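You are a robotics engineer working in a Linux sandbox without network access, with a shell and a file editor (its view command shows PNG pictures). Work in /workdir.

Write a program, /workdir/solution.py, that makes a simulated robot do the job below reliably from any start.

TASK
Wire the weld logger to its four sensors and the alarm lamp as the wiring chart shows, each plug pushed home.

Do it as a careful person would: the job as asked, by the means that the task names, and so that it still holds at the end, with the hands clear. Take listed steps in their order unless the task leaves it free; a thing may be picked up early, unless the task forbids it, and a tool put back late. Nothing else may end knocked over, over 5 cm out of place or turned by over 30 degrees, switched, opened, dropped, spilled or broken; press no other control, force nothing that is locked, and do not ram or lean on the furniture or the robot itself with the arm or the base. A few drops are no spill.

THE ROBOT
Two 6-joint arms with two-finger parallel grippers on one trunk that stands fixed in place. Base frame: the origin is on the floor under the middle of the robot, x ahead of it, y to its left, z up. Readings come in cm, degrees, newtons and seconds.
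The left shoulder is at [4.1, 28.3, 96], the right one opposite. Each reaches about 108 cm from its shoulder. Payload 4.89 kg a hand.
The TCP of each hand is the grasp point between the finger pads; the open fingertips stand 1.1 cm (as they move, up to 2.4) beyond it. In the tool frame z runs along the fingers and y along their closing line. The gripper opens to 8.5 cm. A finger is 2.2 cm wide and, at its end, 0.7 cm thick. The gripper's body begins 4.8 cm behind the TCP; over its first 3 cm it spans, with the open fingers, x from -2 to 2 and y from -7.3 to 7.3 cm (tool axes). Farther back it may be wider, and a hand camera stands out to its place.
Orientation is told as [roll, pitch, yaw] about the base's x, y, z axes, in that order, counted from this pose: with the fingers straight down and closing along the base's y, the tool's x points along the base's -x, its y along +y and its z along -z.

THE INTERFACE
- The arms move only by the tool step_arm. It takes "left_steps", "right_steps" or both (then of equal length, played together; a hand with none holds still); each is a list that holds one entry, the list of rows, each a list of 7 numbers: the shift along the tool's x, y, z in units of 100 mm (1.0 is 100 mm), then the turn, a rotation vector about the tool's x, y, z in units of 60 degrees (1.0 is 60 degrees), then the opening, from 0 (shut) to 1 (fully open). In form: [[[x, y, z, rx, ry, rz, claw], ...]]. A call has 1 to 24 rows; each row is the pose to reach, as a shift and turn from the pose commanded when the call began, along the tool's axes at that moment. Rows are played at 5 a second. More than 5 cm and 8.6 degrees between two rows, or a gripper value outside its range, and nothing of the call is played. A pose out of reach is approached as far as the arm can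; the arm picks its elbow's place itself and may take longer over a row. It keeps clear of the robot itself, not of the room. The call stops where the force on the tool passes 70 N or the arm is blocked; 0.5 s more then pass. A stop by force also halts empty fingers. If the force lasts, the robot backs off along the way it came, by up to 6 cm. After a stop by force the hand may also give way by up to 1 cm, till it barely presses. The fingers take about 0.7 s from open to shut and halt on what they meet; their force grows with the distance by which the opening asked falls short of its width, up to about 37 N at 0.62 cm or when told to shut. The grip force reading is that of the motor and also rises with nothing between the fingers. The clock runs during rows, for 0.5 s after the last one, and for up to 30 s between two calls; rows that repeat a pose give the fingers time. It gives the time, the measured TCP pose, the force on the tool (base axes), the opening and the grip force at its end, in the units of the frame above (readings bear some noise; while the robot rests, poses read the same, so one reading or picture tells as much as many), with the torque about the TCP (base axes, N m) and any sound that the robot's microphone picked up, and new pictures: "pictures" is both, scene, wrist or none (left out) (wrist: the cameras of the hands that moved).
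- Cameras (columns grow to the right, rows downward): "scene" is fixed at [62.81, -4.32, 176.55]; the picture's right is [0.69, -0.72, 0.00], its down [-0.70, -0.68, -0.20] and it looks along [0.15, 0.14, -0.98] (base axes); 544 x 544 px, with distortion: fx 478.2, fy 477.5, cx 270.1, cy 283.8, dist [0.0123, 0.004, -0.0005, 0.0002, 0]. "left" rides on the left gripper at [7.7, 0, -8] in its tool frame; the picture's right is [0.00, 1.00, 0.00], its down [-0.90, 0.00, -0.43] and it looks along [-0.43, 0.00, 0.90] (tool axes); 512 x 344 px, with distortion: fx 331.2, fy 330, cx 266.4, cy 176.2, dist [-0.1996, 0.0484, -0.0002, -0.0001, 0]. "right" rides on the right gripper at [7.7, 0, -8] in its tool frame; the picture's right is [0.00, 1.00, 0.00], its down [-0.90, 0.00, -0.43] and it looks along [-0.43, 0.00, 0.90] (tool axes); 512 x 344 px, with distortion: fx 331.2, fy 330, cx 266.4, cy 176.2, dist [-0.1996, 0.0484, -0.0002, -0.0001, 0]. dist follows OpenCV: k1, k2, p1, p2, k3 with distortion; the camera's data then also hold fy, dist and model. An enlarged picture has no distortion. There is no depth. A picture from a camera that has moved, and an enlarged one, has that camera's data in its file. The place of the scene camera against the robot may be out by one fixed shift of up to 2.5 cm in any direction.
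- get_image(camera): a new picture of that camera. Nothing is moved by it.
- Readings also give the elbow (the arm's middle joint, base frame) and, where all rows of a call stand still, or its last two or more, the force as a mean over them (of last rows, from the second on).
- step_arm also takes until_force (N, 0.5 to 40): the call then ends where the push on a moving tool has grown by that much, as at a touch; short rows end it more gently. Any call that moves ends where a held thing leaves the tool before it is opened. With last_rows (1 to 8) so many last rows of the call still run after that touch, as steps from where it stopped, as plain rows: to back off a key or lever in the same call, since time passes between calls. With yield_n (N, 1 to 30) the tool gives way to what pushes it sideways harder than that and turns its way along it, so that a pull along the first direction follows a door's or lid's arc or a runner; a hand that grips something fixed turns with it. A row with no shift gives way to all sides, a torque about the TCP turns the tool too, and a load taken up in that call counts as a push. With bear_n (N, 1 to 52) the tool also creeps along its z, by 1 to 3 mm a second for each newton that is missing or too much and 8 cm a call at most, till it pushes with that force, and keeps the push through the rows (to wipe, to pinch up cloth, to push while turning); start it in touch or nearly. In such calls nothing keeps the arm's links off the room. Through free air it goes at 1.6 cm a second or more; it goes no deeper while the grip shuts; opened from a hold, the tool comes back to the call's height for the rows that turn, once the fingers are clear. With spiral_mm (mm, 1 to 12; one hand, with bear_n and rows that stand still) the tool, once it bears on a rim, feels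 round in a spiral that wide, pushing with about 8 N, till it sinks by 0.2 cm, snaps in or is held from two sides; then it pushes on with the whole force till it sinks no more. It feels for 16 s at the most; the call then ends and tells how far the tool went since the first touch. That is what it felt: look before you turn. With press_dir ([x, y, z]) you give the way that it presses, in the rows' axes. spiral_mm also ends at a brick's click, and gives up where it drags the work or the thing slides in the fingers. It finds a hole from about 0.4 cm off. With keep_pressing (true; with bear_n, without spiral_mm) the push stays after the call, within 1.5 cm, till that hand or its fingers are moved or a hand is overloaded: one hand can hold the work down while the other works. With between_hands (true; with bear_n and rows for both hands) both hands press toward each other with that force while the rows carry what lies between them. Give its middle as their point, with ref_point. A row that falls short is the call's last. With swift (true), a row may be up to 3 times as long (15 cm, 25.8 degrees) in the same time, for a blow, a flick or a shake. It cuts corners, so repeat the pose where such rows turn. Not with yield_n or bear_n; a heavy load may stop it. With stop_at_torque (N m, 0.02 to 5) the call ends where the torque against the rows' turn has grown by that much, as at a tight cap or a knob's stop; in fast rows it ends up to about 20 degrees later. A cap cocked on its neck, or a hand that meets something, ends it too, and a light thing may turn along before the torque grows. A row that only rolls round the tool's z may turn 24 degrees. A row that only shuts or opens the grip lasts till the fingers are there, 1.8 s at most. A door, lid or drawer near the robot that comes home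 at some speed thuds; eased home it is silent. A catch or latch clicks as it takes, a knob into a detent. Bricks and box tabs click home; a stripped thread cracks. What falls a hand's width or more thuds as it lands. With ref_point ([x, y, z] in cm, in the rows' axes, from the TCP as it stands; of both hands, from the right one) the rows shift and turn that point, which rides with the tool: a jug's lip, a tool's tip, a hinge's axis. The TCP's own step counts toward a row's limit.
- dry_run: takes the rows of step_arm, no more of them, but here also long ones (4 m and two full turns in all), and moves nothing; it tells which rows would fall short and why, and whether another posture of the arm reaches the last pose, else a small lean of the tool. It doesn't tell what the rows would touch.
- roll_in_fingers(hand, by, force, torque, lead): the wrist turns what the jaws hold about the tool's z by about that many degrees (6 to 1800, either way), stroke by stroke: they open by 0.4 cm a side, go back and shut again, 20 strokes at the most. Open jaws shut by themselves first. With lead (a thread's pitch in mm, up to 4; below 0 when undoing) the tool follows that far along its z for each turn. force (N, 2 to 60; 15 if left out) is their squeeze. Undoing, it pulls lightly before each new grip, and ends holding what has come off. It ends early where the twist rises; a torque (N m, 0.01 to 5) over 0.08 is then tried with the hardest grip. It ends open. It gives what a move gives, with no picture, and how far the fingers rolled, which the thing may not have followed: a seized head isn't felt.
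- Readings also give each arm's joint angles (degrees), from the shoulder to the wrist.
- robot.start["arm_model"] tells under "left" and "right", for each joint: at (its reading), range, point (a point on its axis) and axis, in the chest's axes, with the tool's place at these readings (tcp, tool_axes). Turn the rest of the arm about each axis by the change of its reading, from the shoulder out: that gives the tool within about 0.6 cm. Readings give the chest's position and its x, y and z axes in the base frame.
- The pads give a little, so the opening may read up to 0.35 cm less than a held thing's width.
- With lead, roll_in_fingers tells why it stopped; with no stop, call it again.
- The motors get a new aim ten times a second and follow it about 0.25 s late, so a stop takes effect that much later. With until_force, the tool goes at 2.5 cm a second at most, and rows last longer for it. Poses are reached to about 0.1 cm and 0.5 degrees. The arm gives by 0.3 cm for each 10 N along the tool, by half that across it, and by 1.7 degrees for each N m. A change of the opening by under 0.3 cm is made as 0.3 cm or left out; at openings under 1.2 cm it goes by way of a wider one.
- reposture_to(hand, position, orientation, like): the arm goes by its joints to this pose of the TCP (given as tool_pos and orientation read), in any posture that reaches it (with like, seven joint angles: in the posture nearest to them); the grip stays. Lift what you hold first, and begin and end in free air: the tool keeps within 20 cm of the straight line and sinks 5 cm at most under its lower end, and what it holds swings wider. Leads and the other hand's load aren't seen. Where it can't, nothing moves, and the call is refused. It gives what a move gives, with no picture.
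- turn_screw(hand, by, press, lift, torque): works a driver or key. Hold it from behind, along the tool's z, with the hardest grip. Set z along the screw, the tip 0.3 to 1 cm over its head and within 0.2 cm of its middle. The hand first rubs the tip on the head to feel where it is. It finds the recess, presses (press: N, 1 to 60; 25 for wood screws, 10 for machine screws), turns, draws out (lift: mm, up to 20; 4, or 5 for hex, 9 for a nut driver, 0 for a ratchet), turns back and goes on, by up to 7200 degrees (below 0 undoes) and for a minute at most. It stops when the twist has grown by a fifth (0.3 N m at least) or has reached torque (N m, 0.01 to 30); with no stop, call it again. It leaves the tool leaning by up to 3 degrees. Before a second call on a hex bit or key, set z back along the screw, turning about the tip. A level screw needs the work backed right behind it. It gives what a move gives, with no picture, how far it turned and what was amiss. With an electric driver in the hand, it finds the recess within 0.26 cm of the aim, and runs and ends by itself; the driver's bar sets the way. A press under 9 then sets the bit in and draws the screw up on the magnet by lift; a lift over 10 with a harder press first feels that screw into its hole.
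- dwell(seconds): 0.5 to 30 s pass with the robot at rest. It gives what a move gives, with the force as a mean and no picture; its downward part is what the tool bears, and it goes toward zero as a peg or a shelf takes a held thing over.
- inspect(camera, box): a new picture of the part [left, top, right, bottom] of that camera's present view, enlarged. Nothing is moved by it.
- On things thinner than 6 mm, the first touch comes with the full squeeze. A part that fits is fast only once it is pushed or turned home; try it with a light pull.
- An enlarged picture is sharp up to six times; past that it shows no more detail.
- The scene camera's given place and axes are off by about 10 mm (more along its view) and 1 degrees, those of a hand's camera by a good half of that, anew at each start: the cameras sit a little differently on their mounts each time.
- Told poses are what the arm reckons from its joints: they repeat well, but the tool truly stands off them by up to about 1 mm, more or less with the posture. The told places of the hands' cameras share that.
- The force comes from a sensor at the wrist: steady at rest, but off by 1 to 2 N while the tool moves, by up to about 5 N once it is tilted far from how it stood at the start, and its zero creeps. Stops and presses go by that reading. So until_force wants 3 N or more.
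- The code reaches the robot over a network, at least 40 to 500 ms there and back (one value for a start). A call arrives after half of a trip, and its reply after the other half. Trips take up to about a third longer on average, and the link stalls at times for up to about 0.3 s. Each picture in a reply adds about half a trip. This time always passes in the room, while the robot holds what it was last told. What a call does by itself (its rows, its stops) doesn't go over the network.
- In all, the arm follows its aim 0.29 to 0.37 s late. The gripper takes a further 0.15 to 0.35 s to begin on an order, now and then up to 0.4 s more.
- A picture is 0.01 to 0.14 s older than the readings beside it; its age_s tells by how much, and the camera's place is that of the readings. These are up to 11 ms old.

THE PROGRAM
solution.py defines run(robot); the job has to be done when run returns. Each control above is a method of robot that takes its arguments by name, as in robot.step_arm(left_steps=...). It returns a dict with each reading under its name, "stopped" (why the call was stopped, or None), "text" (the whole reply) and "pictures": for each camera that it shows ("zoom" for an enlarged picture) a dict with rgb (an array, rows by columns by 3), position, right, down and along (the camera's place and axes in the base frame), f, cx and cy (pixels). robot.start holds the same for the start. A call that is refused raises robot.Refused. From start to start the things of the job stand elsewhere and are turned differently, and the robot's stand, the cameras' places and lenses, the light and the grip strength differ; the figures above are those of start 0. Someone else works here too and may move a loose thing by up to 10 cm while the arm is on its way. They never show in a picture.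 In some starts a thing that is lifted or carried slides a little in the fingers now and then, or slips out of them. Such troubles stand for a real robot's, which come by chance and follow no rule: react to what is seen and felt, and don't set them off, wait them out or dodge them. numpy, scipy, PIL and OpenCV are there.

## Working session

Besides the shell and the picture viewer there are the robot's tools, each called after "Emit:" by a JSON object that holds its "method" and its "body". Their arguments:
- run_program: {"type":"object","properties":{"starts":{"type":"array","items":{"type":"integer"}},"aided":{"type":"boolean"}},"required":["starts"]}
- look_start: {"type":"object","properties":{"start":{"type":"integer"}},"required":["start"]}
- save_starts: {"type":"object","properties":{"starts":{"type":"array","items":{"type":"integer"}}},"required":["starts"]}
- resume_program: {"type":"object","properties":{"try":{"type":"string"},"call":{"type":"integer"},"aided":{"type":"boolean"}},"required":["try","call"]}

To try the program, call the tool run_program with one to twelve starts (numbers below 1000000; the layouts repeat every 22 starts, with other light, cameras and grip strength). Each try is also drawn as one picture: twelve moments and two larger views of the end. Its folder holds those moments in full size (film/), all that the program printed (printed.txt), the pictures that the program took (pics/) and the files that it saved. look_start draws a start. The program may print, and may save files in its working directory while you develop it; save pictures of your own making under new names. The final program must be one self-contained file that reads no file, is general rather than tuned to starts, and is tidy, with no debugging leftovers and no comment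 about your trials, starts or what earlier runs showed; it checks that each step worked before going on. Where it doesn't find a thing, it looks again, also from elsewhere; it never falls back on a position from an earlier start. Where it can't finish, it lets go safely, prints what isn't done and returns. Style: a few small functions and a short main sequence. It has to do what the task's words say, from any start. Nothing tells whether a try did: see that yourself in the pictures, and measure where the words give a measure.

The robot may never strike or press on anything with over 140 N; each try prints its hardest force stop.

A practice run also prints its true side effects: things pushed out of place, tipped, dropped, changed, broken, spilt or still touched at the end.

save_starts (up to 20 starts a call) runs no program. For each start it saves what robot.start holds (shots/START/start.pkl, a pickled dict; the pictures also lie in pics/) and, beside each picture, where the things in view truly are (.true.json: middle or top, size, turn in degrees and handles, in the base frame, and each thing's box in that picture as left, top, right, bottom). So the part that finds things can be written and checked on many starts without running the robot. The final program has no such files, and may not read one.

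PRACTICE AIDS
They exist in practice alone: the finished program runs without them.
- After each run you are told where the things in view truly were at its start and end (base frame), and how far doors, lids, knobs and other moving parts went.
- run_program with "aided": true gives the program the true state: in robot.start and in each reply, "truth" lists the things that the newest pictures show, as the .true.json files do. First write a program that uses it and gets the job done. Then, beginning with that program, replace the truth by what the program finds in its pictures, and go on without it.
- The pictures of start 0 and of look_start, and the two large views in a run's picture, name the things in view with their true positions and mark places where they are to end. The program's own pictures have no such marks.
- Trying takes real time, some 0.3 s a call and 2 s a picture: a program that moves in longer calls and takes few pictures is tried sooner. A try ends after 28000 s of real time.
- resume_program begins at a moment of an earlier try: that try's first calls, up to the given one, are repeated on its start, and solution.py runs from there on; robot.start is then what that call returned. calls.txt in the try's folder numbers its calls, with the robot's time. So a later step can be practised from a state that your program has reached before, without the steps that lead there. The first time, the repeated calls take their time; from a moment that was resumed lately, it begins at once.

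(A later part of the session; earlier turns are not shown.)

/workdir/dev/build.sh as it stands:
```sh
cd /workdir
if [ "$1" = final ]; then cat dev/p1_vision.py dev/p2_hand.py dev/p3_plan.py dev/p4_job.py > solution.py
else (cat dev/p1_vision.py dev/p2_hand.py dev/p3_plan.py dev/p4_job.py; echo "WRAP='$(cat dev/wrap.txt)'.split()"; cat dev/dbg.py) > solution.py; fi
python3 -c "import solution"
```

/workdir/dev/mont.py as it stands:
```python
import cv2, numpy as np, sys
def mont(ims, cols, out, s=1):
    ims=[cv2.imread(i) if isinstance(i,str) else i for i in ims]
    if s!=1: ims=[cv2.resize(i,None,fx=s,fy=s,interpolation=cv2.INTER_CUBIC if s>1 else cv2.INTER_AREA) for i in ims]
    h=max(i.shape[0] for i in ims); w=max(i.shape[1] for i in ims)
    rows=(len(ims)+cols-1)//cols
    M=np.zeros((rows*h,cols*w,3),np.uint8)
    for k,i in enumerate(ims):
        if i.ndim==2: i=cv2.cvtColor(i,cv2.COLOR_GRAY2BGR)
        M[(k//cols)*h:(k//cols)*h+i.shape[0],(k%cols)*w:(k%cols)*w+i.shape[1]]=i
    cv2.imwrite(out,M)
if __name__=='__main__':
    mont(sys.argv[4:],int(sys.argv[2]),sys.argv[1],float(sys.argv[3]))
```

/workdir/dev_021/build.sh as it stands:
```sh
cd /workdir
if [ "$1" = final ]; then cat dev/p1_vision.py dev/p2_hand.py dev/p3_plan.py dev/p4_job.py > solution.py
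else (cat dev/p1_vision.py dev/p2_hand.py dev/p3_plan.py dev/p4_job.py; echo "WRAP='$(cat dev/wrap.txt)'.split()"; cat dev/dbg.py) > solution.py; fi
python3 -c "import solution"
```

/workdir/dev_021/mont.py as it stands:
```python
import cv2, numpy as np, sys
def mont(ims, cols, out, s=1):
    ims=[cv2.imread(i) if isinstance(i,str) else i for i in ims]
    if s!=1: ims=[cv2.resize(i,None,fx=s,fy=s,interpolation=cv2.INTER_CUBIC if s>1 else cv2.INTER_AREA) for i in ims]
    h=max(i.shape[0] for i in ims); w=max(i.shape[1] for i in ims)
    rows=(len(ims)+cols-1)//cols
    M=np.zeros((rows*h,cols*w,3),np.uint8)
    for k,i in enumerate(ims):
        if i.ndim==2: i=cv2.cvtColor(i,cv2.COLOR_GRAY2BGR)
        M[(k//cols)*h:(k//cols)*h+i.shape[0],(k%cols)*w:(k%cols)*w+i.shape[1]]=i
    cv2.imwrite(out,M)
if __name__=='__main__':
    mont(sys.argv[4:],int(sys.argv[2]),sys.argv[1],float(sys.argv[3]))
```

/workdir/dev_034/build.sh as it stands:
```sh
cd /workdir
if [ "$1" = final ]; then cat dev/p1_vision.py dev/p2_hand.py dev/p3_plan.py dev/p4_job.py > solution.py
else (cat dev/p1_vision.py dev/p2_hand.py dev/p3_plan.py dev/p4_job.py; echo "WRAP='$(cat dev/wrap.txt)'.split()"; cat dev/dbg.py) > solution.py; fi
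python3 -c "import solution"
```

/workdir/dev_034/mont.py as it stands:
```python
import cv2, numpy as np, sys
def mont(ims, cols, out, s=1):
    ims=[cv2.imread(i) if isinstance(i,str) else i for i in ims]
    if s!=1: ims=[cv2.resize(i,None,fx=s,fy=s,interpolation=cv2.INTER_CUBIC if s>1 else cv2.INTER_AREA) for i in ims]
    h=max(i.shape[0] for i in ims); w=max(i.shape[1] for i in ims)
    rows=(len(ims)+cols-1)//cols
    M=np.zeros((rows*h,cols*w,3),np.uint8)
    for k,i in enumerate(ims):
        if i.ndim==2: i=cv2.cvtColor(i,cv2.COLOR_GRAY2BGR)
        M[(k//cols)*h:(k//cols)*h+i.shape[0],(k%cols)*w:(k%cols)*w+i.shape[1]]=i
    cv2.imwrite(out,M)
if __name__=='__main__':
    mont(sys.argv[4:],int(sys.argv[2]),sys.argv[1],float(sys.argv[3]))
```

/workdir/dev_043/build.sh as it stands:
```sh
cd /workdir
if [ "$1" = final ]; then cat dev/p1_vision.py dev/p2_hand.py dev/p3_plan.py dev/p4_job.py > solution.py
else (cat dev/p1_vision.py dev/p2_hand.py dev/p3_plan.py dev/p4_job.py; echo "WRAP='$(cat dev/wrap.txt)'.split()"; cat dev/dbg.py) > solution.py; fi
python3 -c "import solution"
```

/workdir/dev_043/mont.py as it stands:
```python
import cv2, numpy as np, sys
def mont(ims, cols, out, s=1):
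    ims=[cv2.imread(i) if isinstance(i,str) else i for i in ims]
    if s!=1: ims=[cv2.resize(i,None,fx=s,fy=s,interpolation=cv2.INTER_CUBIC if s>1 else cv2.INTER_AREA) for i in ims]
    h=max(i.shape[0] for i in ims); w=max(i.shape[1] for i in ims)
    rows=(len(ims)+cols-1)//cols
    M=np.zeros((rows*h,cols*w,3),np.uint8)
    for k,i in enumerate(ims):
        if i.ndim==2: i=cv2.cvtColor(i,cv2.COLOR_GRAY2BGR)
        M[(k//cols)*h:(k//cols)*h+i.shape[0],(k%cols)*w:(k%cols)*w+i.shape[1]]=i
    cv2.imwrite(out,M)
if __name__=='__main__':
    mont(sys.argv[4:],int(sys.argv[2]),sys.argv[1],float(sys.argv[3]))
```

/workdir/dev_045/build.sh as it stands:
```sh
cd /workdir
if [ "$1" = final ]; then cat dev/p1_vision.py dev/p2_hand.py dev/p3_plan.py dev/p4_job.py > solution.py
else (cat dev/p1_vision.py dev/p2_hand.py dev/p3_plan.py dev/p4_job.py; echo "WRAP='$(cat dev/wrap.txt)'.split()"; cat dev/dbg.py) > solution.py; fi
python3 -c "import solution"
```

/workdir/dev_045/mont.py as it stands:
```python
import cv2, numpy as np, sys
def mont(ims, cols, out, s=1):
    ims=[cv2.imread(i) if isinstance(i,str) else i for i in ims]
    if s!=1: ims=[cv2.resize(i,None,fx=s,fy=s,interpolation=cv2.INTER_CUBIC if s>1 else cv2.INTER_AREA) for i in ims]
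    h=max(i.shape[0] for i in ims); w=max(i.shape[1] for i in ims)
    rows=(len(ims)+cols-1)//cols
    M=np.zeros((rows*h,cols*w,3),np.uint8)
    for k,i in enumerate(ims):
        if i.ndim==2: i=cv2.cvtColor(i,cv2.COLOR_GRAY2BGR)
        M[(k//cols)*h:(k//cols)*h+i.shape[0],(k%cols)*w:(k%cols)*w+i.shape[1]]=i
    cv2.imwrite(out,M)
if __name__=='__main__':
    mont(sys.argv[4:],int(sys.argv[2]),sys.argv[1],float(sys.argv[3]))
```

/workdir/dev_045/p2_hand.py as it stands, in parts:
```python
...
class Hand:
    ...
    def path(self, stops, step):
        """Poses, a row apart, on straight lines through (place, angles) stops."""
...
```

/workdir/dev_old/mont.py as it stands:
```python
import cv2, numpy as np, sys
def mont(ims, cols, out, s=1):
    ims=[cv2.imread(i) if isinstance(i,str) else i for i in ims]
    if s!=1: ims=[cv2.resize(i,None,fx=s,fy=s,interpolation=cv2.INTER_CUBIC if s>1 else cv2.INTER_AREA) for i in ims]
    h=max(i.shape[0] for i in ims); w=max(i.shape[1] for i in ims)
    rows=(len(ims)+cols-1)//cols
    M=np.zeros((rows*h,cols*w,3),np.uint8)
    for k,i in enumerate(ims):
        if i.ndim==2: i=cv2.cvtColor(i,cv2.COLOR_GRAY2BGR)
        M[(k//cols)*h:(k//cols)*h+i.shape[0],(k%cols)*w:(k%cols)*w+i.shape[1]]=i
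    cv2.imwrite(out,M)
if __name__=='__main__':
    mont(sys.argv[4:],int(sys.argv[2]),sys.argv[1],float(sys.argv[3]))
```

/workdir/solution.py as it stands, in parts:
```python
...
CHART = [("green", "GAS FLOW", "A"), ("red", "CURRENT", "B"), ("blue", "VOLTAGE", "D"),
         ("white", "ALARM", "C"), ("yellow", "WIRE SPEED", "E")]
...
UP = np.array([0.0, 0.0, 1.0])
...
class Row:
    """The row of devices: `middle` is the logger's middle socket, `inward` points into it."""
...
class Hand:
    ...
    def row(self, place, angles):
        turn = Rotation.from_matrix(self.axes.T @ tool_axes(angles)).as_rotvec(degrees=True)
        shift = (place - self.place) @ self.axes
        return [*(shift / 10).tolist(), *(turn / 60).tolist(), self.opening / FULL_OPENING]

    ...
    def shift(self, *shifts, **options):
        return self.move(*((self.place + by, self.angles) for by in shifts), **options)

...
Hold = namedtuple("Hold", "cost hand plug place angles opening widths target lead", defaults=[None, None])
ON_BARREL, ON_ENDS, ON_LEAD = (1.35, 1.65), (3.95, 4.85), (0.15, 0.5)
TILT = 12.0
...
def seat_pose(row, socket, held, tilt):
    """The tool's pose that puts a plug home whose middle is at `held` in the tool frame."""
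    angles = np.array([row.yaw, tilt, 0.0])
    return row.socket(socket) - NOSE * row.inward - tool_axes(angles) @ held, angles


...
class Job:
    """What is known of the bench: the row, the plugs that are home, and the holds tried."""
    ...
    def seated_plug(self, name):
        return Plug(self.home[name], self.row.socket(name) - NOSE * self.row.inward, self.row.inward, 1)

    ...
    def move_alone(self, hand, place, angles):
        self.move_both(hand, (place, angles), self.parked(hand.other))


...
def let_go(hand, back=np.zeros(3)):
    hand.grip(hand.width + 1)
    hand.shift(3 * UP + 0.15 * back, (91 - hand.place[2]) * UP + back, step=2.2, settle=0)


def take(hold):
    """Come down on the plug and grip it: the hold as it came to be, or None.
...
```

```bash
cd /workdir; python3 - <<'E'
import sys; sys.path.insert(0,'dev')
from mont import mont
import cv2
ims=[]
for n in ('538_zoom','637_zoom','660_zoom','684_zoom','683_zoom','686_zoom','687_zoom','690_zoom','692_zoom'):
    im=cv2.imread(f'runs/046_start321/pics/{n}.png'); im=cv2.resize(im,(460,345),interpolation=cv2.INTER_AREA); cv2.putText(im,n,(4,14),0,.5,(0,255,255),1); ims.append(im)
mont(ims,3,'v/a.png')
E
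```

```text
(no output)
```

View /workdir/v/a.png

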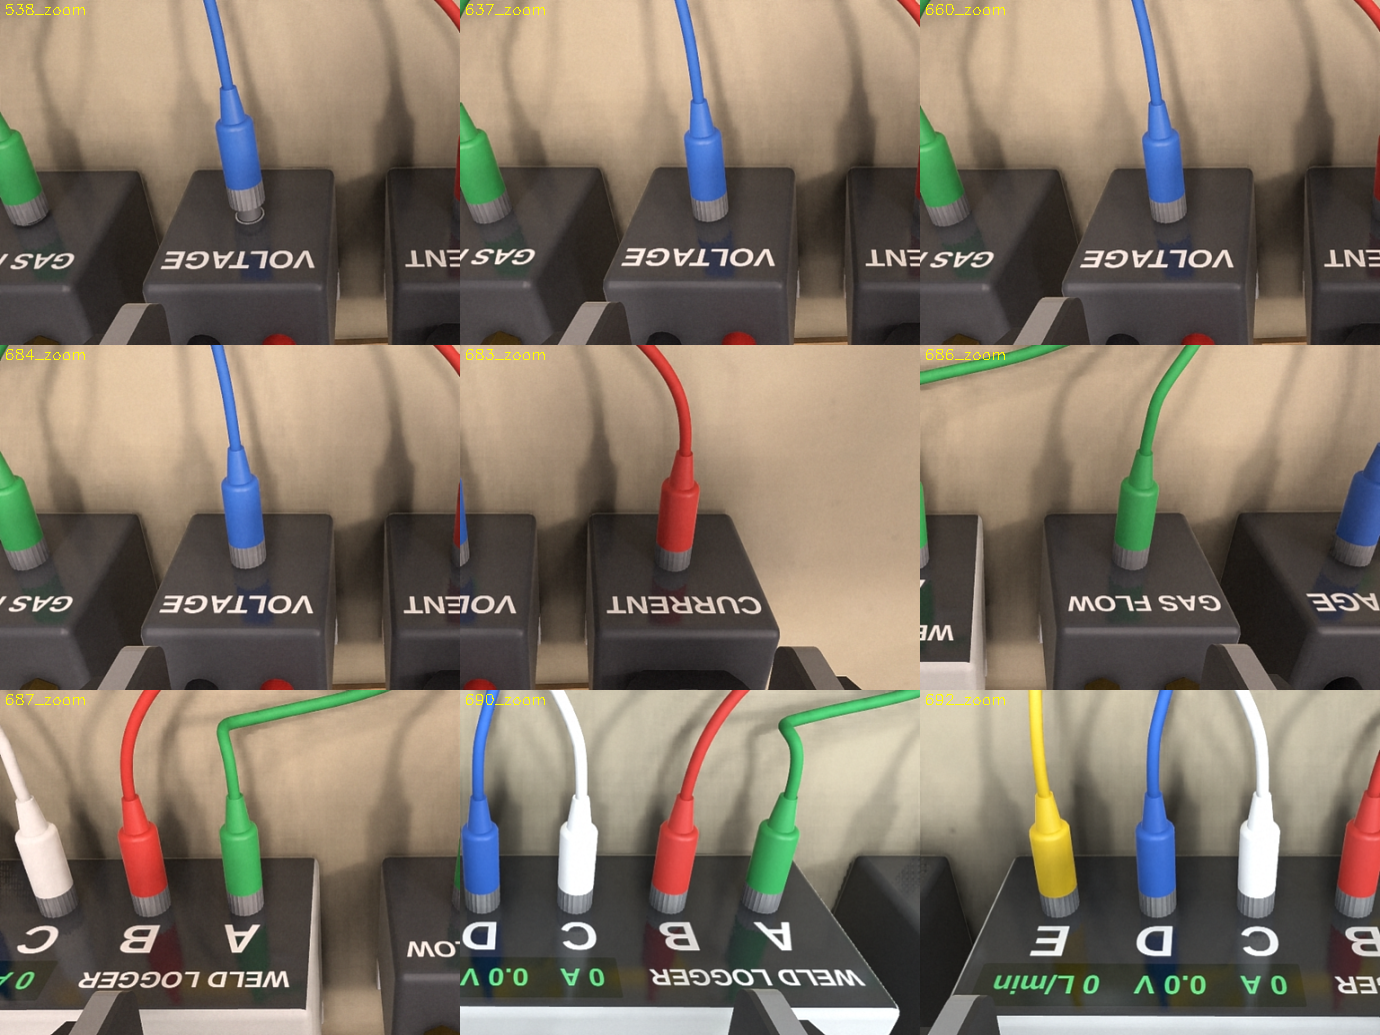

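```bash
cd /workdir; sh dev/build.sh; cat >> solution.py <<'F'
def _run(robot):
    robot.start.setdefault('pictures', {})
    d = pickle.load(open('/workdir/runs/045_start313/rec.pkl', 'rb'))
    for k in ('arm_model', 'chest position'): robot.start.setdefault(k, d['start'][k])
    job = Job(robot); row = job.row = Row(85.86, 0.5, 0); hand = job.hands[0]
    job.home = {n: c for c, *e in CHART for n in e}
    for name in ('VOLTAGE', 'CURRENT'):
        plug = job.seated_plug(name); place, angles = seat_pose(row, name, np.array([-0.2, 0, 1.9]), TILT)
        job.move_alone(hand, place + 12 * UP, angles)
        if take(Hold(0, hand, plug, place - 0.3 * row.inward, angles, 2.7, ON_BARREL)):
            print(name, robot.dwell(seconds=0.5)['left_force'])
            for k in range(5):
                hand.shift(-0.05 * row.inward, settle=2); r = robot.dwell(seconds=0.5)
                print('  ', r['left_tool_pos'], r['left_force'], hand.heard)
            hand.shift(0.25 * row.inward, settle=2)
            let_go(hand, -4 * row.inward)
F
python3 -c "import solution"
```

```text
(no output)
```

Emit:
{"method": "resume_program", "body": {"try": "046_start321", "call": 643}}

```text
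start 321: the program ran to its end; ended at 1454 s after 38 calls; force stops 0; side effects: none; picture: runs/047_start321/film.png
truly, at the start (base frame, cm): red lead middle [63.3, 18.9, 74.4]; red plug middle [70.1, 4.2, 74.7], turned -163.0 degrees; red plug middle [73.5, 6.3, 74.7], turned -155.0 degrees; blue lead middle [65.0, 30.1, 74.3]; blue plug middle [64.5, 13.5, 74.7], turned 25.0 degrees; blue plug middle [68.5, 13.9, 74.7], turned 156.0 degrees; green lead middle [83.3, 33.2, 74.3]; green plug middle [78.5, 18.3, 74.7], turned -17.0 degrees; green plug middle [82.0, 16.4, 74.7], turned -18.0 degrees; yellow lead middle [73.6, -7.8, 74.3]; yellow plug middle [78.8, 7.2, 74.7], turned -7.0 degrees; yellow plug middle [82.7, 6.3, 74.7], turned 9.0 degrees; white lead middle [78.6, -23.6, 74.3]; white plug middle [76.7, -7.1, 74.7], turned 151.0 degrees; white plug middle [80.7, -7.1, 74.7], turned 20.0 degrees
truly, at the end (base frame, cm): red lead middle [73.6, 21.4, 75.5]; red plug middle [84.2, 37.0, 77.6], turned -116.0 degrees; red plug middle [84.2, 4.5, 77.6], turned 96.0 degrees; blue lead middle [70.8, 12.6, 75.3]; blue plug middle [84.1, 27.5, 77.4], turned 124.0 degrees; blue plug middle [84.2, -3.5, 77.6], turned -97.0 degrees; green lead middle [75.0, 21.7, 76.1]; green plug middle [84.2, 18.0, 77.6], turned -111.0 degrees; green plug middle [84.2, 8.5, 77.5], turned 97.0 degrees; yellow lead middle [68.7, -13.3, 75.5]; yellow plug middle [84.2, -17.0, 77.6], turned -72.0 degrees; yellow plug middle [84.2, -7.5, 77.6], turned -86.0 degrees; white lead middle [73.5, -14.0, 75.7]; white plug middle [84.2, -26.5, 77.6], turned -76.0 degrees; white plug middle [84.2, 0.5, 77.6], turned 86.0 degrees; wiring chart middle [106.3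, 16.5, 91.4], turned -87.0 degrees
VOLTAGE [1.0, -0.5, -0.1]
   [83.04, 27.51, 79.32] [1.1, -0.4, 0.1] 
   [83.04, 27.51, 79.31] [4.1, -1.9, -0.2] 
   [83.03, 27.51, 79.31] [6.1, -0.8, 0.2] 
   [83.03, 27.51, 79.3] [8.7, -2.2, -0.3] 
   [83.03, 27.51, 79.3] [8.6, -2.1, -0.3] 
CURRENT [2.0, -0.5, 0.1]
   [83.08, 36.97, 79.35] [1.9, -0.5, 0.3] 
   [83.07, 36.97, 79.34] [5.5, -0.2, -0.2] 
   [83.07, 36.97, 79.34] [5.6, -0.1, -0.5] 
   [83.07, 36.98, 79.34] [7.6, -1.8, -0.6] 
   [83.06, 36.98, 79.33] [10.0, -0.7, -0.1] 
home 10 calls 38
```

```bash
cd /workdir; cp dev_045/solution_final.py solution.py; md5sum solution.py
```

```text
6612a17c159e1ea0db3ce95fa6ec6baf  solution.py
```

Emit:
{"method": "run_program", "body": {"starts": [332,333,334,335,336,337,338,339,340,341,342]}}

```text
start 332: the program ran to its end; ended at 1136 s after 413 calls; force stops 0; side effects: none; picture: runs/048_start332/film.png
truly, at the start (base frame, cm): red lead middle [60.7, 28.8, 74.4]; red plug middle [61.1, 12.1, 74.7], turned 160.0 degrees; red plug middle [64.3, 12.9, 74.7], turned -169.0 degrees; blue lead middle [72.7, 14.7, 74.5]; blue plug middle [73.2, -1.5, 74.7], turned 12.0 degrees; blue plug middle [77.1, -1.1, 74.7], turned 167.0 degrees; green lead middle [68.2, 22.9, 74.4]; green plug middle [75.3, 7.8, 74.7], turned -154.0 degrees; green plug middle [78.5, 10.1, 74.7], turned -149.0 degrees; yellow lead middle [63.6, -26.9, 74.3]; yellow plug middle [61.4, -10.5, 74.7], turned 11.0 degrees; yellow plug middle [65.4, -10.4, 74.7], turned 65.0 degrees; white lead middle [83.6, -35.8, 74.3]; white plug middle [79.9, -21.7, 74.7], turned 77.0 degrees; white plug middle [83.1, -19.2, 74.7], turned 47.0 degrees
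truly, at the end (base frame, cm): red lead middle [72.1, 15.3, 76.3]; red plug middle [84.2, 32.0, 77.6], turned -129.0 degrees; red plug middle [84.2, -0.5, 77.6], turned -103.0 degrees; blue lead middle [69.8, 7.1, 75.4]; blue plug middle [84.2, -8.5, 77.6], turned 88.0 degrees; blue plug middle [84.2, 22.5, 77.6], turned 93.0 degrees; green lead middle [69.7, 13.8, 75.3]; green plug middle [84.2, 3.5, 77.6], turned 91.0 degrees; green plug middle [84.2, 13.0, 77.5], turned 109.0 degrees; yellow lead middle [68.6, -17.9, 75.4]; yellow plug middle [84.2, -22.0, 77.6], turned 74.0 degrees; yellow plug middle [84.2, -12.5, 77.6], turned -44.0 degrees; white lead middle [74.5, -17.6, 75.6]; white plug middle [84.2, -31.5, 77.6], turned 90.0 degrees; white plug middle [84.2, -4.5, 77.6], turned 90.0 degrees

start 333: the program ran to its end; ended at 892 s after 316 calls; force stops 0; side effects: none; picture: runs/048_start333/film.png
truly, at the start (base frame, cm): red lead middle [61.5, 32.8, 74.3]; red plug middle [63.3, 16.3, 74.7], turned -174.0 degrees; red plug middle [67.2, 17.2, 74.7], turned 177.0 degrees; blue lead middle [74.9, 17.1, 74.3]; blue plug middle [71.9, 2.6, 74.7], turned -25.0 degrees; blue plug middle [75.3, 0.5, 74.7], turned 80.0 degrees; green lead middle [83.2, 26.9, 74.3]; green plug middle [78.5, 12.0, 74.7], turned -16.0 degrees; green plug middle [82.0, 10.1, 74.7], turned -18.0 degrees; yellow lead middle [61.3, -21.5, 74.3]; yellow plug middle [64.7, -5.2, 74.7], turned -18.0 degrees; yellow plug middle [68.5, -6.5, 74.7], turned -18.0 degrees; white lead middle [80.1, -29.0, 74.3]; white plug middle [76.8, -13.5, 74.7], turned 41.0 degrees; white plug middle [80.6, -12.2, 74.7], turned 25.0 degrees
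truly, at the end (base frame, cm): red lead middle [73.2, 15.3, 75.7]; red plug middle [84.2, 32.0, 77.6], turned -91.0 degrees; red plug middle [84.2, -0.5, 77.6], turned 94.0 degrees; blue lead middle [71.4, 7.5, 75.5]; blue plug middle [84.2, 22.5, 77.6], turned 90.0 degrees; blue plug middle [84.2, -8.5, 77.6], turned 82.0 degrees; green lead middle [71.6, 15.2, 75.2]; green plug middle [84.2, 13.0, 77.6], turned 93.0 degrees; green plug middle [84.2, 3.5, 77.6], turned 91.0 degrees; yellow lead middle [68.6, -18.4, 75.3]; yellow plug middle [84.2, -22.0, 77.6], turned -90.0 degrees; yellow plug middle [84.2, -12.5, 77.6], turned 92.0 degrees; white lead middle [78.3, -18.2, 76.0]; white plug middle [84.2, -4.5, 77.6], turned 85.0 degrees; white plug middle [84.2, -31.5, 77.6], turned 91.0 degrees

start 334: the program ran to its end; ended at 1086 s after 393 calls; force stops 0; side effects: none; picture: runs/048_start334/film.png
truly, at the start (base frame, cm): red lead middle [69.1, 19.7, 74.3]; red plug middle [66.8, 3.3, 74.7], turned 80.0 degrees; red plug middle [70.8, 3.2, 74.7], turned 162.0 degrees; blue lead middle [83.6, 8.2, 74.4]; blue plug middle [77.4, -6.3, 74.7], turned -1.0 degrees; blue plug middle [81.2, -8.9, 74.7], turned -16.0 degrees; green lead middle [86.0, 18.6, 74.4]; green plug middle [83.4, 2.0, 74.7], turned 175.0 degrees; green plug middle [89.7, 2.4, 74.7], turned 169.0 degrees; yellow lead middle [78.1, -44.2, 74.5]; yellow plug middle [69.3, -30.2, 74.7], turned -144.0 degrees; yellow plug middle [74.3, -28.4, 74.7], turned -162.0 degrees; white lead middle [85.4, -36.7, 74.3]; white plug middle [79.2, -21.5, 74.7], turned -163.0 degrees; white plug middle [83.3, -20.1, 74.7], turned 30.0 degrees
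truly, at the end (base frame, cm): red lead middle [77.0, 5.9, 75.5]; red plug middle [89.2, 22.0, 77.6], turned -111.0 degrees; red plug middle [89.2, -10.5, 77.6], turned 90.0 degrees; blue lead middle [81.5, 1.2, 75.7]; blue plug middle [89.2, 12.5, 77.6], turned 91.0 degrees; blue plug middle [89.2, -18.5, 77.6], turned -91.0 degrees; green lead middle [75.0, 2.2, 76.1]; green plug middle [89.2, 3.0, 77.6], turned -89.0 degrees; green plug middle [89.2, -6.5, 77.6], turned -91.0 degrees; yellow lead middle [73.9, -29.2, 75.7]; yellow plug middle [89.2, -32.0, 77.6], turned 98.0 degrees; yellow plug middle [89.2, -22.5, 77.6], turned -93.0 degrees; white lead middle [84.3, -29.1, 78.5]; white plug middle [89.2, -14.5, 77.6], turned 92.0 degrees; white plug middle [89.2, -41.5, 77.6], turned -84.0 degrees

start 335: the program ran to its end; ended at 1063 s after 399 calls; force stops 0; side effects: none; picture: runs/048_start335/film.png
truly, at the start (base frame, cm): red lead middle [69.4, 32.8, 74.4]; red plug middle [61.9, 17.8, 74.7], turned 145.0 degrees; red plug middle [65.0, 17.2, 74.7], turned 163.0 degrees; blue lead middle [71.4, 25.0, 74.4]; blue plug middle [67.5, 9.2, 74.7], turned 166.0 degrees; blue plug middle [71.1, 8.2, 74.7], turned 173.0 degrees; green lead middle [84.3, 36.3, 74.3]; green plug middle [80.1, 22.0, 74.7], turned -24.0 degrees; green plug middle [83.3, 19.6, 74.7], turned -10.0 degrees; yellow lead middle [65.1, -16.7, 74.3]; yellow plug middle [64.2, -0.2, 74.7], turned 6.0 degrees; yellow plug middle [68.3, -0.4, 74.7], turned 60.0 degrees; white lead middle [79.9, -28.1, 74.3]; white plug middle [75.2, -12.9, 74.7], turned 46.0 degrees; white plug middle [78.9, -11.3, 74.7], turned 30.0 degrees
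truly, at the end (base frame, cm): red lead middle [71.8, 20.1, 75.8]; red plug middle [84.2, 37.0, 77.6], turned 94.0 degrees; red plug middle [84.2, 4.5, 77.6], turned -92.0 degrees; blue lead middle [73.4, 12.0, 75.7]; blue plug middle [84.2, 27.5, 77.6], turned 98.0 degrees; blue plug middle [84.2, -3.5, 77.6], turned -94.0 degrees; green lead middle [70.5, 17.5, 75.5]; green plug middle [84.2, 8.5, 77.7], turned -81.0 degrees; green plug middle [84.2, 18.0, 77.6], turned 92.0 degrees; yellow lead middle [70.4, -16.3, 75.3]; yellow plug middle [84.2, -7.5, 77.6], turned -26.0 degrees; yellow plug middle [84.2, -17.0, 77.6], turned -95.0 degrees; white lead middle [71.5, -15.7, 75.6]; white plug middle [84.2, 0.5, 77.6], turned -88.0 degrees; white plug middle [84.2, -26.5, 77.6], turned -83.0 degrees

start 336: the program ran to its end; ended at 911 s after 317 calls; force stops 0; side effects: none; picture: runs/048_start336/film.png
truly, at the start (base frame, cm): red lead middle [73.4, 14.4, 74.3]; red plug middle [71.1, -2.4, 74.7], turned 40.0 degrees; red plug middle [75.1, -1.6, 74.7], turned 21.0 degrees; blue lead middle [57.4, 20.4, 72.3]; blue plug middle [64.3, 5.7, 74.8], turned -142.0 degrees; blue plug middle [67.7, 8.2, 74.7], turned -143.0 degrees; green lead middle [74.8, 26.4, 74.4]; green plug middle [79.7, 9.8, 74.8], turned -147.0 degrees; green plug middle [83.9, 13.4, 74.7], turned 22.0 degrees; yellow lead middle [62.0, -31.9, 74.3]; yellow plug middle [64.4, -15.4, 74.7], turned 6.0 degrees; yellow plug middle [68.3, -16.6, 74.7], turned -10.0 degrees; white lead middle [72.1, -29.1, 74.3]; white plug middle [76.0, -13.1, 74.7], turned 156.0 degrees; white plug middle [79.7, -14.3, 74.7], turned 14.0 degrees
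truly, at the end (base frame, cm): red lead middle [72.9, 15.5, 75.7]; red plug middle [84.2, -0.5, 77.5], turned 95.0 degrees; red plug middle [84.2, 32.0, 77.6], turned -134.0 degrees; blue lead middle [72.1, 7.5, 75.5]; blue plug middle [84.2, 22.5, 77.6], turned -90.0 degrees; blue plug middle [84.2, -8.5, 77.6], turned -91.0 degrees; green lead middle [76.1, 17.0, 76.3]; green plug middle [84.2, 13.0, 77.6], turned -91.0 degrees; green plug middle [84.2, 3.5, 77.6], turned 90.0 degrees; yellow lead middle [69.1, -20.0, 75.3]; yellow plug middle [84.2, -22.0, 77.6], turned -88.0 degrees; yellow plug middle [84.2, -12.5, 77.6], turned 84.0 degrees; white lead middle [69.5, -17.7, 75.4]; white plug middle [84.2, -4.5, 77.6], turned -63.0 degrees; white plug middle [84.2, -31.5, 77.6], turned 83.0 degrees

start 337: the program ran to its end; ended at 1043 s after 395 calls; force stops 0; side effects: none; picture: runs/048_start337/film.png
truly, at the start (base frame, cm): red lead middle [61.2, 15.3, 74.4]; red plug middle [61.2, -1.1, 74.7], turned -176.0 degrees; red plug middle [63.7, -1.1, 74.7], turned -171.0 degrees; blue lead middle [67.9, 8.7, 74.3]; blue plug middle [74.2, -6.6, 74.7], turned 28.0 degrees; blue plug middle [77.7, -4.8, 74.7], turned 41.0 degrees; green lead middle [72.3, 21.8, 74.3]; green plug middle [76.5, 5.7, 74.7], turned 62.0 degrees; green plug middle [80.2, 7.1, 74.7], turned 36.0 degrees; yellow lead middle [62.5, -31.4, 74.3]; yellow plug middle [63.8, -14.8, 74.7], turned -1.0 degrees; yellow plug middle [67.7, -15.6, 74.7], turned 53.0 degrees; white lead middle [78.9, -36.2, 74.3]; white plug middle [78.4, -19.6, 74.7], turned 30.0 degrees; white plug middle [82.4, -20.0, 74.7], turned 10.0 degrees
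truly, at the end (base frame, cm): red lead middle [74.2, 10.5, 76.4]; red plug middle [84.2, -5.5, 77.6], turned 91.0 degrees; red plug middle [84.2, 27.0, 77.6], turned 94.0 degrees; blue lead middle [71.6, 2.2, 75.8]; blue plug middle [84.2, 17.5, 77.6], turned 95.0 degrees; blue plug middle [84.2, -13.5, 77.6], turned 160.0 degrees; green lead middle [74.6, 9.8, 75.5]; green plug middle [84.2, -1.5, 77.6], turned 93.0 degrees; green plug middle [84.2, 8.0, 77.6], turned -96.0 degrees; yellow lead middle [69.7, -26.4, 75.2]; yellow plug middle [84.2, -27.0, 77.6], turned 35.0 degrees; yellow plug middle [84.2, -17.5, 77.6], turned 4.0 degrees; white lead middle [69.8, -22.6, 75.3]; white plug middle [84.2, -9.5, 77.6], turned 81.0 degrees; white plug middle [84.2, -36.5, 77.6], turned 82.0 degrees

start 338: the program ran to its end; ended at 1071 s after 420 calls; force stops 0; side effects: none; picture: runs/048_start338/film.png
truly, at the start (base frame, cm): red lead middle [71.5, 25.2, 74.6]; red plug middle [69.1, 8.3, 74.7], turned 172.0 degrees; red plug middle [72.2, 9.7, 74.7], turned -164.0 degrees; blue lead middle [68.8, 35.1, 74.3]; blue plug middle [67.9, 18.6, 74.7], turned 119.0 degrees; blue plug middle [72.2, 18.7, 74.7], turned 4.0 degrees; green lead middle [80.5, 24.1, 74.3]; green plug middle [78.3, 8.0, 74.7], turned 2.0 degrees; green plug middle [82.3, 7.4, 74.7], turned -2.0 degrees; yellow lead middle [59.5, -17.5, 74.0]; yellow plug middle [62.1, -1.1, 74.7], turned -16.0 degrees; yellow plug middle [66.0, -2.2, 74.7], turned -16.0 degrees; white lead middle [81.1, -21.9, 74.3]; white plug middle [75.6, -7.0, 74.7], turned 52.0 degrees; white plug middle [79.1, -5.2, 74.7], turned 35.0 degrees
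truly, at the end (base frame, cm): red lead middle [71.9, 24.8, 76.2]; red plug middle [84.2, 9.5, 77.6], turned 84.0 degrees; red plug middle [84.2, 42.0, 77.6], turned -87.0 degrees; blue lead middle [72.2, 17.9, 76.1]; blue plug middle [84.2, 32.5, 77.6], turned -98.0 degrees; blue plug middle [84.2, 1.5, 77.6], turned 93.0 degrees; green lead middle [68.2, 19.9, 75.4]; green plug middle [84.2, 23.0, 77.6], turned -88.0 degrees; green plug middle [84.2, 13.5, 77.6], turned -86.0 degrees; yellow lead middle [69.4, -5.9, 75.7]; yellow plug middle [84.2, -12.0, 77.6], turned -89.0 degrees; yellow plug middle [84.2, -2.5, 77.6], turned 88.0 degrees; white lead middle [73.5, -9.2, 75.7]; white plug middle [84.2, 5.5, 77.6], turned 79.0 degrees; white plug middle [84.2, -21.5, 77.6], turned 86.0 degrees

start 339: the program ran to its end; ended at 765 s after 304 calls; force stops 0; side effects: none; picture: runs/048_start339/film.png
truly, at the start (base frame, cm): red lead middle [67.0, 25.7, 74.4]; red plug middle [61.4, 9.9, 74.8], turned 176.0 degrees; red plug middle [65.8, 9.3, 74.8], turned 176.0 degrees; blue lead middle [69.7, 13.7, 74.4]; blue plug middle [76.3, -1.5, 74.7], turned -149.0 degrees; blue plug middle [79.7, 0.5, 74.7], turned -150.0 degrees; green lead middle [70.4, 15.0, 74.5]; green plug middle [66.7, -0.9, 74.7], turned 58.0 degrees; green plug middle [70.1, 1.1, 74.7], turned 48.0 degrees; yellow lead middle [63.2, -26.0, 74.3]; yellow plug middle [63.6, -9.4, 74.7], turned 12.0 degrees; yellow plug middle [67.6, -9.9, 74.7], turned 152.0 degrees; white lead middle [70.3, -29.2, 74.3]; white plug middle [74.3, -13.0, 74.7], turned -11.0 degrees; white plug middle [78.0, -14.5, 74.7], turned -14.0 degrees
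truly, at the end (base frame, cm): red lead middle [72.6, 15.5, 75.6]; red plug middle [84.2, 32.0, 77.6], turned -92.0 degrees; red plug middle [84.2, -0.5, 77.6], turned 85.0 degrees; blue lead middle [73.7, 8.5, 75.6]; blue plug middle [84.2, 22.5, 77.6], turned 91.0 degrees; blue plug middle [84.2, -8.5, 77.6], turned 89.0 degrees; green lead middle [71.5, 13.8, 75.3]; green plug middle [84.2, 13.0, 77.6], turned -104.0 degrees; green plug middle [84.2, 3.5, 77.6], turned 107.0 degrees; yellow lead middle [69.6, -19.9, 75.4]; yellow plug middle [84.2, -22.0, 77.6], turned -29.0 degrees; yellow plug middle [84.2, -12.5, 77.6], turned 88.0 degrees; white lead middle [69.4, -18.2, 75.6]; white plug middle [84.2, -4.5, 77.6], turned 81.0 degrees; white plug middle [84.2, -31.5, 77.6], turned -89.0 degrees

start 340: the program ran to its end; ended at 960 s after 361 calls; force stops 0; side effects: none; picture: runs/048_start340/film.png
truly, at the start (base frame, cm): red lead middle [67.4, 20.0, 74.3]; red plug middle [64.5, 5.3, 74.7], turned -6.0 degrees; red plug middle [68.0, 3.3, 74.7], turned 133.0 degrees; blue lead middle [72.1, 31.7, 74.4]; blue plug middle [70.0, 14.4, 74.7], turned 4.0 degrees; blue plug middle [72.6, 16.3, 74.7], turned 169.0 degrees; green lead middle [73.3, 21.3, 74.8]; green plug middle [75.0, 7.4, 74.7], turned 170.0 degrees; green plug middle [78.5, 4.4, 74.7], turned 16.0 degrees; yellow lead middle [59.6, -21.8, 74.1]; yellow plug middle [61.2, -5.3, 74.7], turned -13.0 degrees; yellow plug middle [65.1, -6.2, 74.7], turned -13.0 degrees; white lead middle [82.3, -21.3, 74.3]; white plug middle [76.4, -6.7, 74.7], turned 59.0 degrees; white plug middle [79.8, -4.7, 74.7], turned 38.0 degrees
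truly, at the end (base frame, cm): red lead middle [74.5, 18.7, 76.0]; red plug middle [84.2, 37.0, 77.6], turned 101.0 degrees; red plug middle [84.2, 4.5, 77.5], turned 172.0 degrees; blue lead middle [71.6, 14.8, 76.0]; blue plug middle [84.2, -3.5, 77.6], turned 86.0 degrees; blue plug middle [84.2, 27.5, 77.6], turned 95.0 degrees; green lead middle [70.2, 17.8, 75.7]; green plug middle [84.2, 8.5, 77.6], turned -56.0 degrees; green plug middle [84.2, 18.0, 77.6], turned 88.0 degrees; yellow lead middle [70.2, -17.0, 75.4]; yellow plug middle [84.2, -17.0, 77.6], turned -90.0 degrees; yellow plug middle [84.2, -7.5, 77.6], turned 10.0 degrees; white lead middle [79.2, -16.5, 75.2]; white plug middle [84.2, -26.5, 77.6], turned 77.0 degrees; white plug middle [84.2, 0.5, 77.6], turned 89.0 degrees

start 341: the program ran to its end; ended at 919 s after 385 calls; force stops 0; side effects: none; picture: runs/048_start341/film.png
truly, at the start (base frame, cm): red lead middle [63.8, 21.8, 73.0]; red plug middle [65.9, 5.5, 74.8], turned -160.0 degrees; red plug middle [70.2, 6.9, 74.7], turned -161.0 degrees; blue lead middle [61.2, 9.6, 70.2]; blue plug middle [67.5, -3.5, 74.8], turned 26.0 degrees; blue plug middle [70.8, -1.2, 74.9], turned 172.0 degrees; green lead middle [81.3, 5.0, 74.3]; green plug middle [77.5, -11.2, 74.7], turned 33.0 degrees; green plug middle [81.5, -11.6, 74.7], turned 9.0 degrees; yellow lead middle [71.9, -46.2, 74.3]; yellow plug middle [72.2, -29.6, 74.7], turned 2.0 degrees; yellow plug middle [76.1, -30.2, 74.7], turned 57.0 degrees; white lead middle [80.2, -37.9, 74.3]; white plug middle [81.1, -21.3, 74.7], turned 25.0 degrees; white plug middle [85.1, -22.0, 74.7], turned 6.0 degrees
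truly, at the end (base frame, cm): red lead middle [77.5, 5.9, 75.6]; red plug middle [89.2, 22.0, 77.6], turned -89.0 degrees; red plug middle [89.2, -10.5, 77.6], turned -94.0 degrees; blue lead middle [78.6, -2.9, 75.8]; blue plug middle [89.2, 12.5, 77.6], turned 90.0 degrees; blue plug middle [89.2, -18.5, 77.5], turned -83.0 degrees; green lead middle [79.5, 5.8, 75.4]; green plug middle [89.2, 3.0, 77.6], turned -111.0 degrees; green plug middle [89.2, -6.5, 77.6], turned -90.0 degrees; yellow lead middle [73.1, -29.0, 75.3]; yellow plug middle [89.2, -22.5, 77.6], turned -88.0 degrees; yellow plug middle [89.2, -32.0, 77.6], turned -99.0 degrees; white lead middle [74.3, -28.1, 75.7]; white plug middle [89.2, -14.5, 77.6], turned 93.0 degrees; white plug middle [89.2, -41.5, 77.6], turned -89.0 degrees

start 342: the program ran to its end; ended at 787 s after 316 calls; force stops 0; side effects: none; picture: runs/048_start342/film.png
truly, at the start (base frame, cm): red lead middle [62.2, 18.8, 74.3]; red plug middle [62.0, 2.2, 74.7], turned 21.0 degrees; red plug middle [66.0, 2.6, 74.7], turned 24.0 degrees; blue lead middle [65.5, 31.3, 74.3]; blue plug middle [69.1, 15.1, 74.7], turned 23.0 degrees; blue plug middle [72.8, 16.4, 74.7], turned 92.0 degrees; green lead middle [80.6, 23.2, 74.3]; green plug middle [79.5, 7.1, 74.7], turned 5.0 degrees; green plug middle [83.5, 6.6, 74.7], turned 1.0 degrees; yellow lead middle [67.7, -29.3, 74.3]; yellow plug middle [66.3, -12.8, 74.7], turned 8.0 degrees; yellow plug middle [70.3, -12.9, 74.7], turned 62.0 degrees; white lead middle [81.1, -27.7, 74.3]; white plug middle [75.7, -12.0, 74.7], turned 47.0 degrees; white plug middle [79.6, -11.2, 74.7], turned 28.0 degrees
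truly, at the end (base frame, cm): red lead middle [72.3, 15.8, 75.7]; red plug middle [84.2, 32.0, 77.6], turned 124.0 degrees; red plug middle [84.2, -0.5, 77.6], turned 95.0 degrees; blue lead middle [69.9, 7.0, 75.6]; blue plug middle [84.2, -8.5, 77.6], turned -106.0 degrees; blue plug middle [84.2, 22.5, 77.6], turned -108.0 degrees; green lead middle [68.8, 10.1, 75.2]; green plug middle [84.2, 13.0, 77.6], turned 93.0 degrees; green plug middle [84.2, 3.5, 77.6], turned -144.0 degrees; yellow lead middle [76.3, -26.4, 75.5]; yellow plug middle [84.2, -22.0, 77.6], turned -31.0 degrees; yellow plug middle [84.2, -12.5, 77.6], turned 86.0 degrees; white lead middle [78.5, -22.8, 75.5]; white plug middle [84.2, -31.5, 77.6], turned -84.0 degrees; white plug middle [84.2, -4.5, 77.6], turned 32.0 degrees
```

```bash
cd /workdir; md5sum solution.py runs/046_start331/solution.py runs/048_start342/solution.py; cat runs/046_*/printed.txt runs/048_*/printed.txt | wc -c; grep -n -i -e "open(" -e pickle -e truth -e debug solution.py
```

```text
6612a17c159e1ea0db3ce95fa6ec6baf  solution.py
6612a17c159e1ea0db3ce95fa6ec6baf  runs/046_start331/solution.py
6612a17c159e1ea0db3ce95fa6ec6baf  runs/048_start342/solution.py
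0
```

View /workdir/runs/048_start342/film.png

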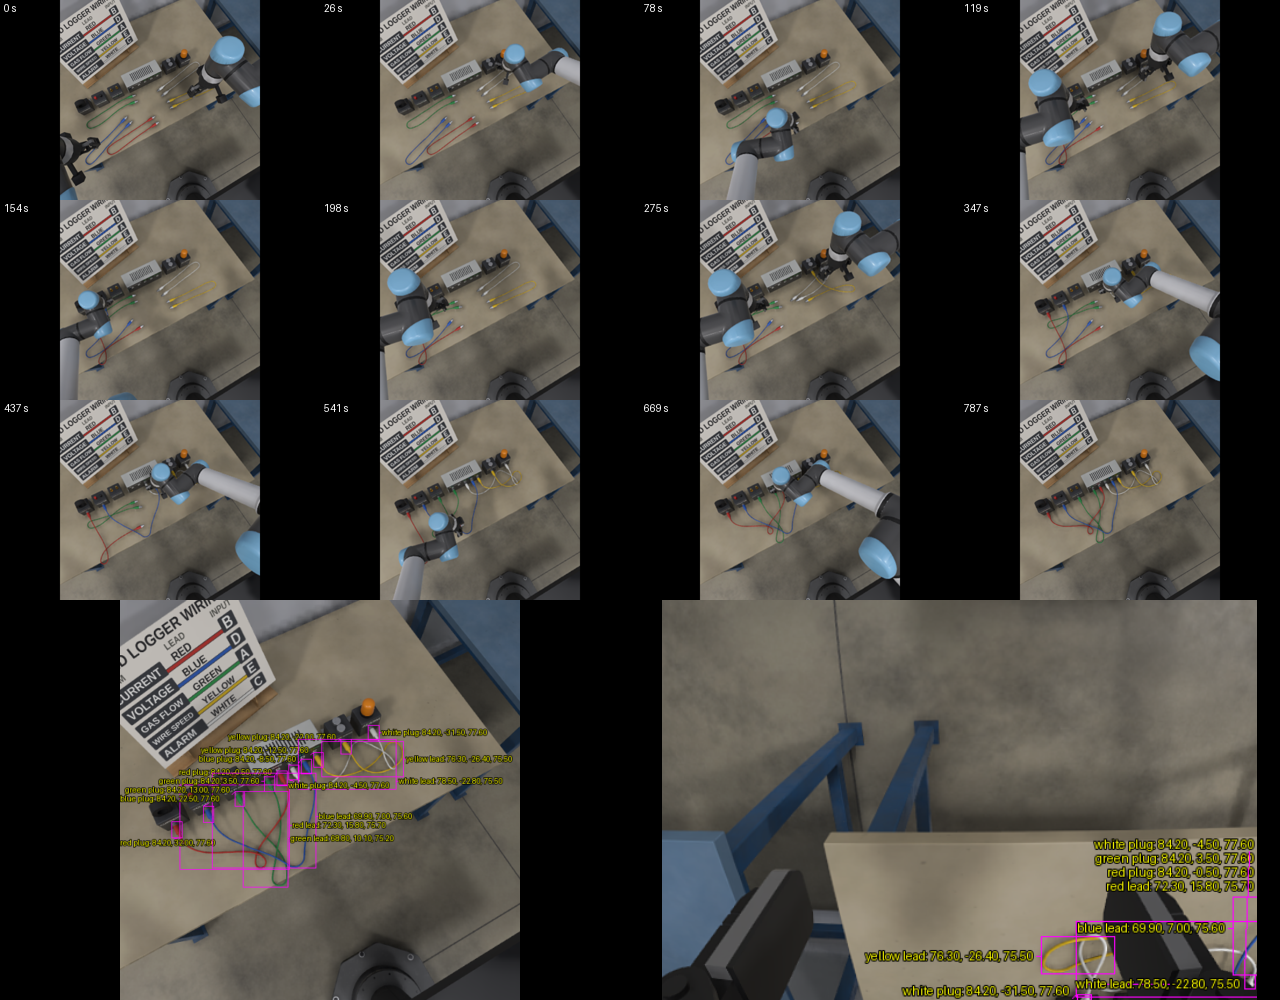

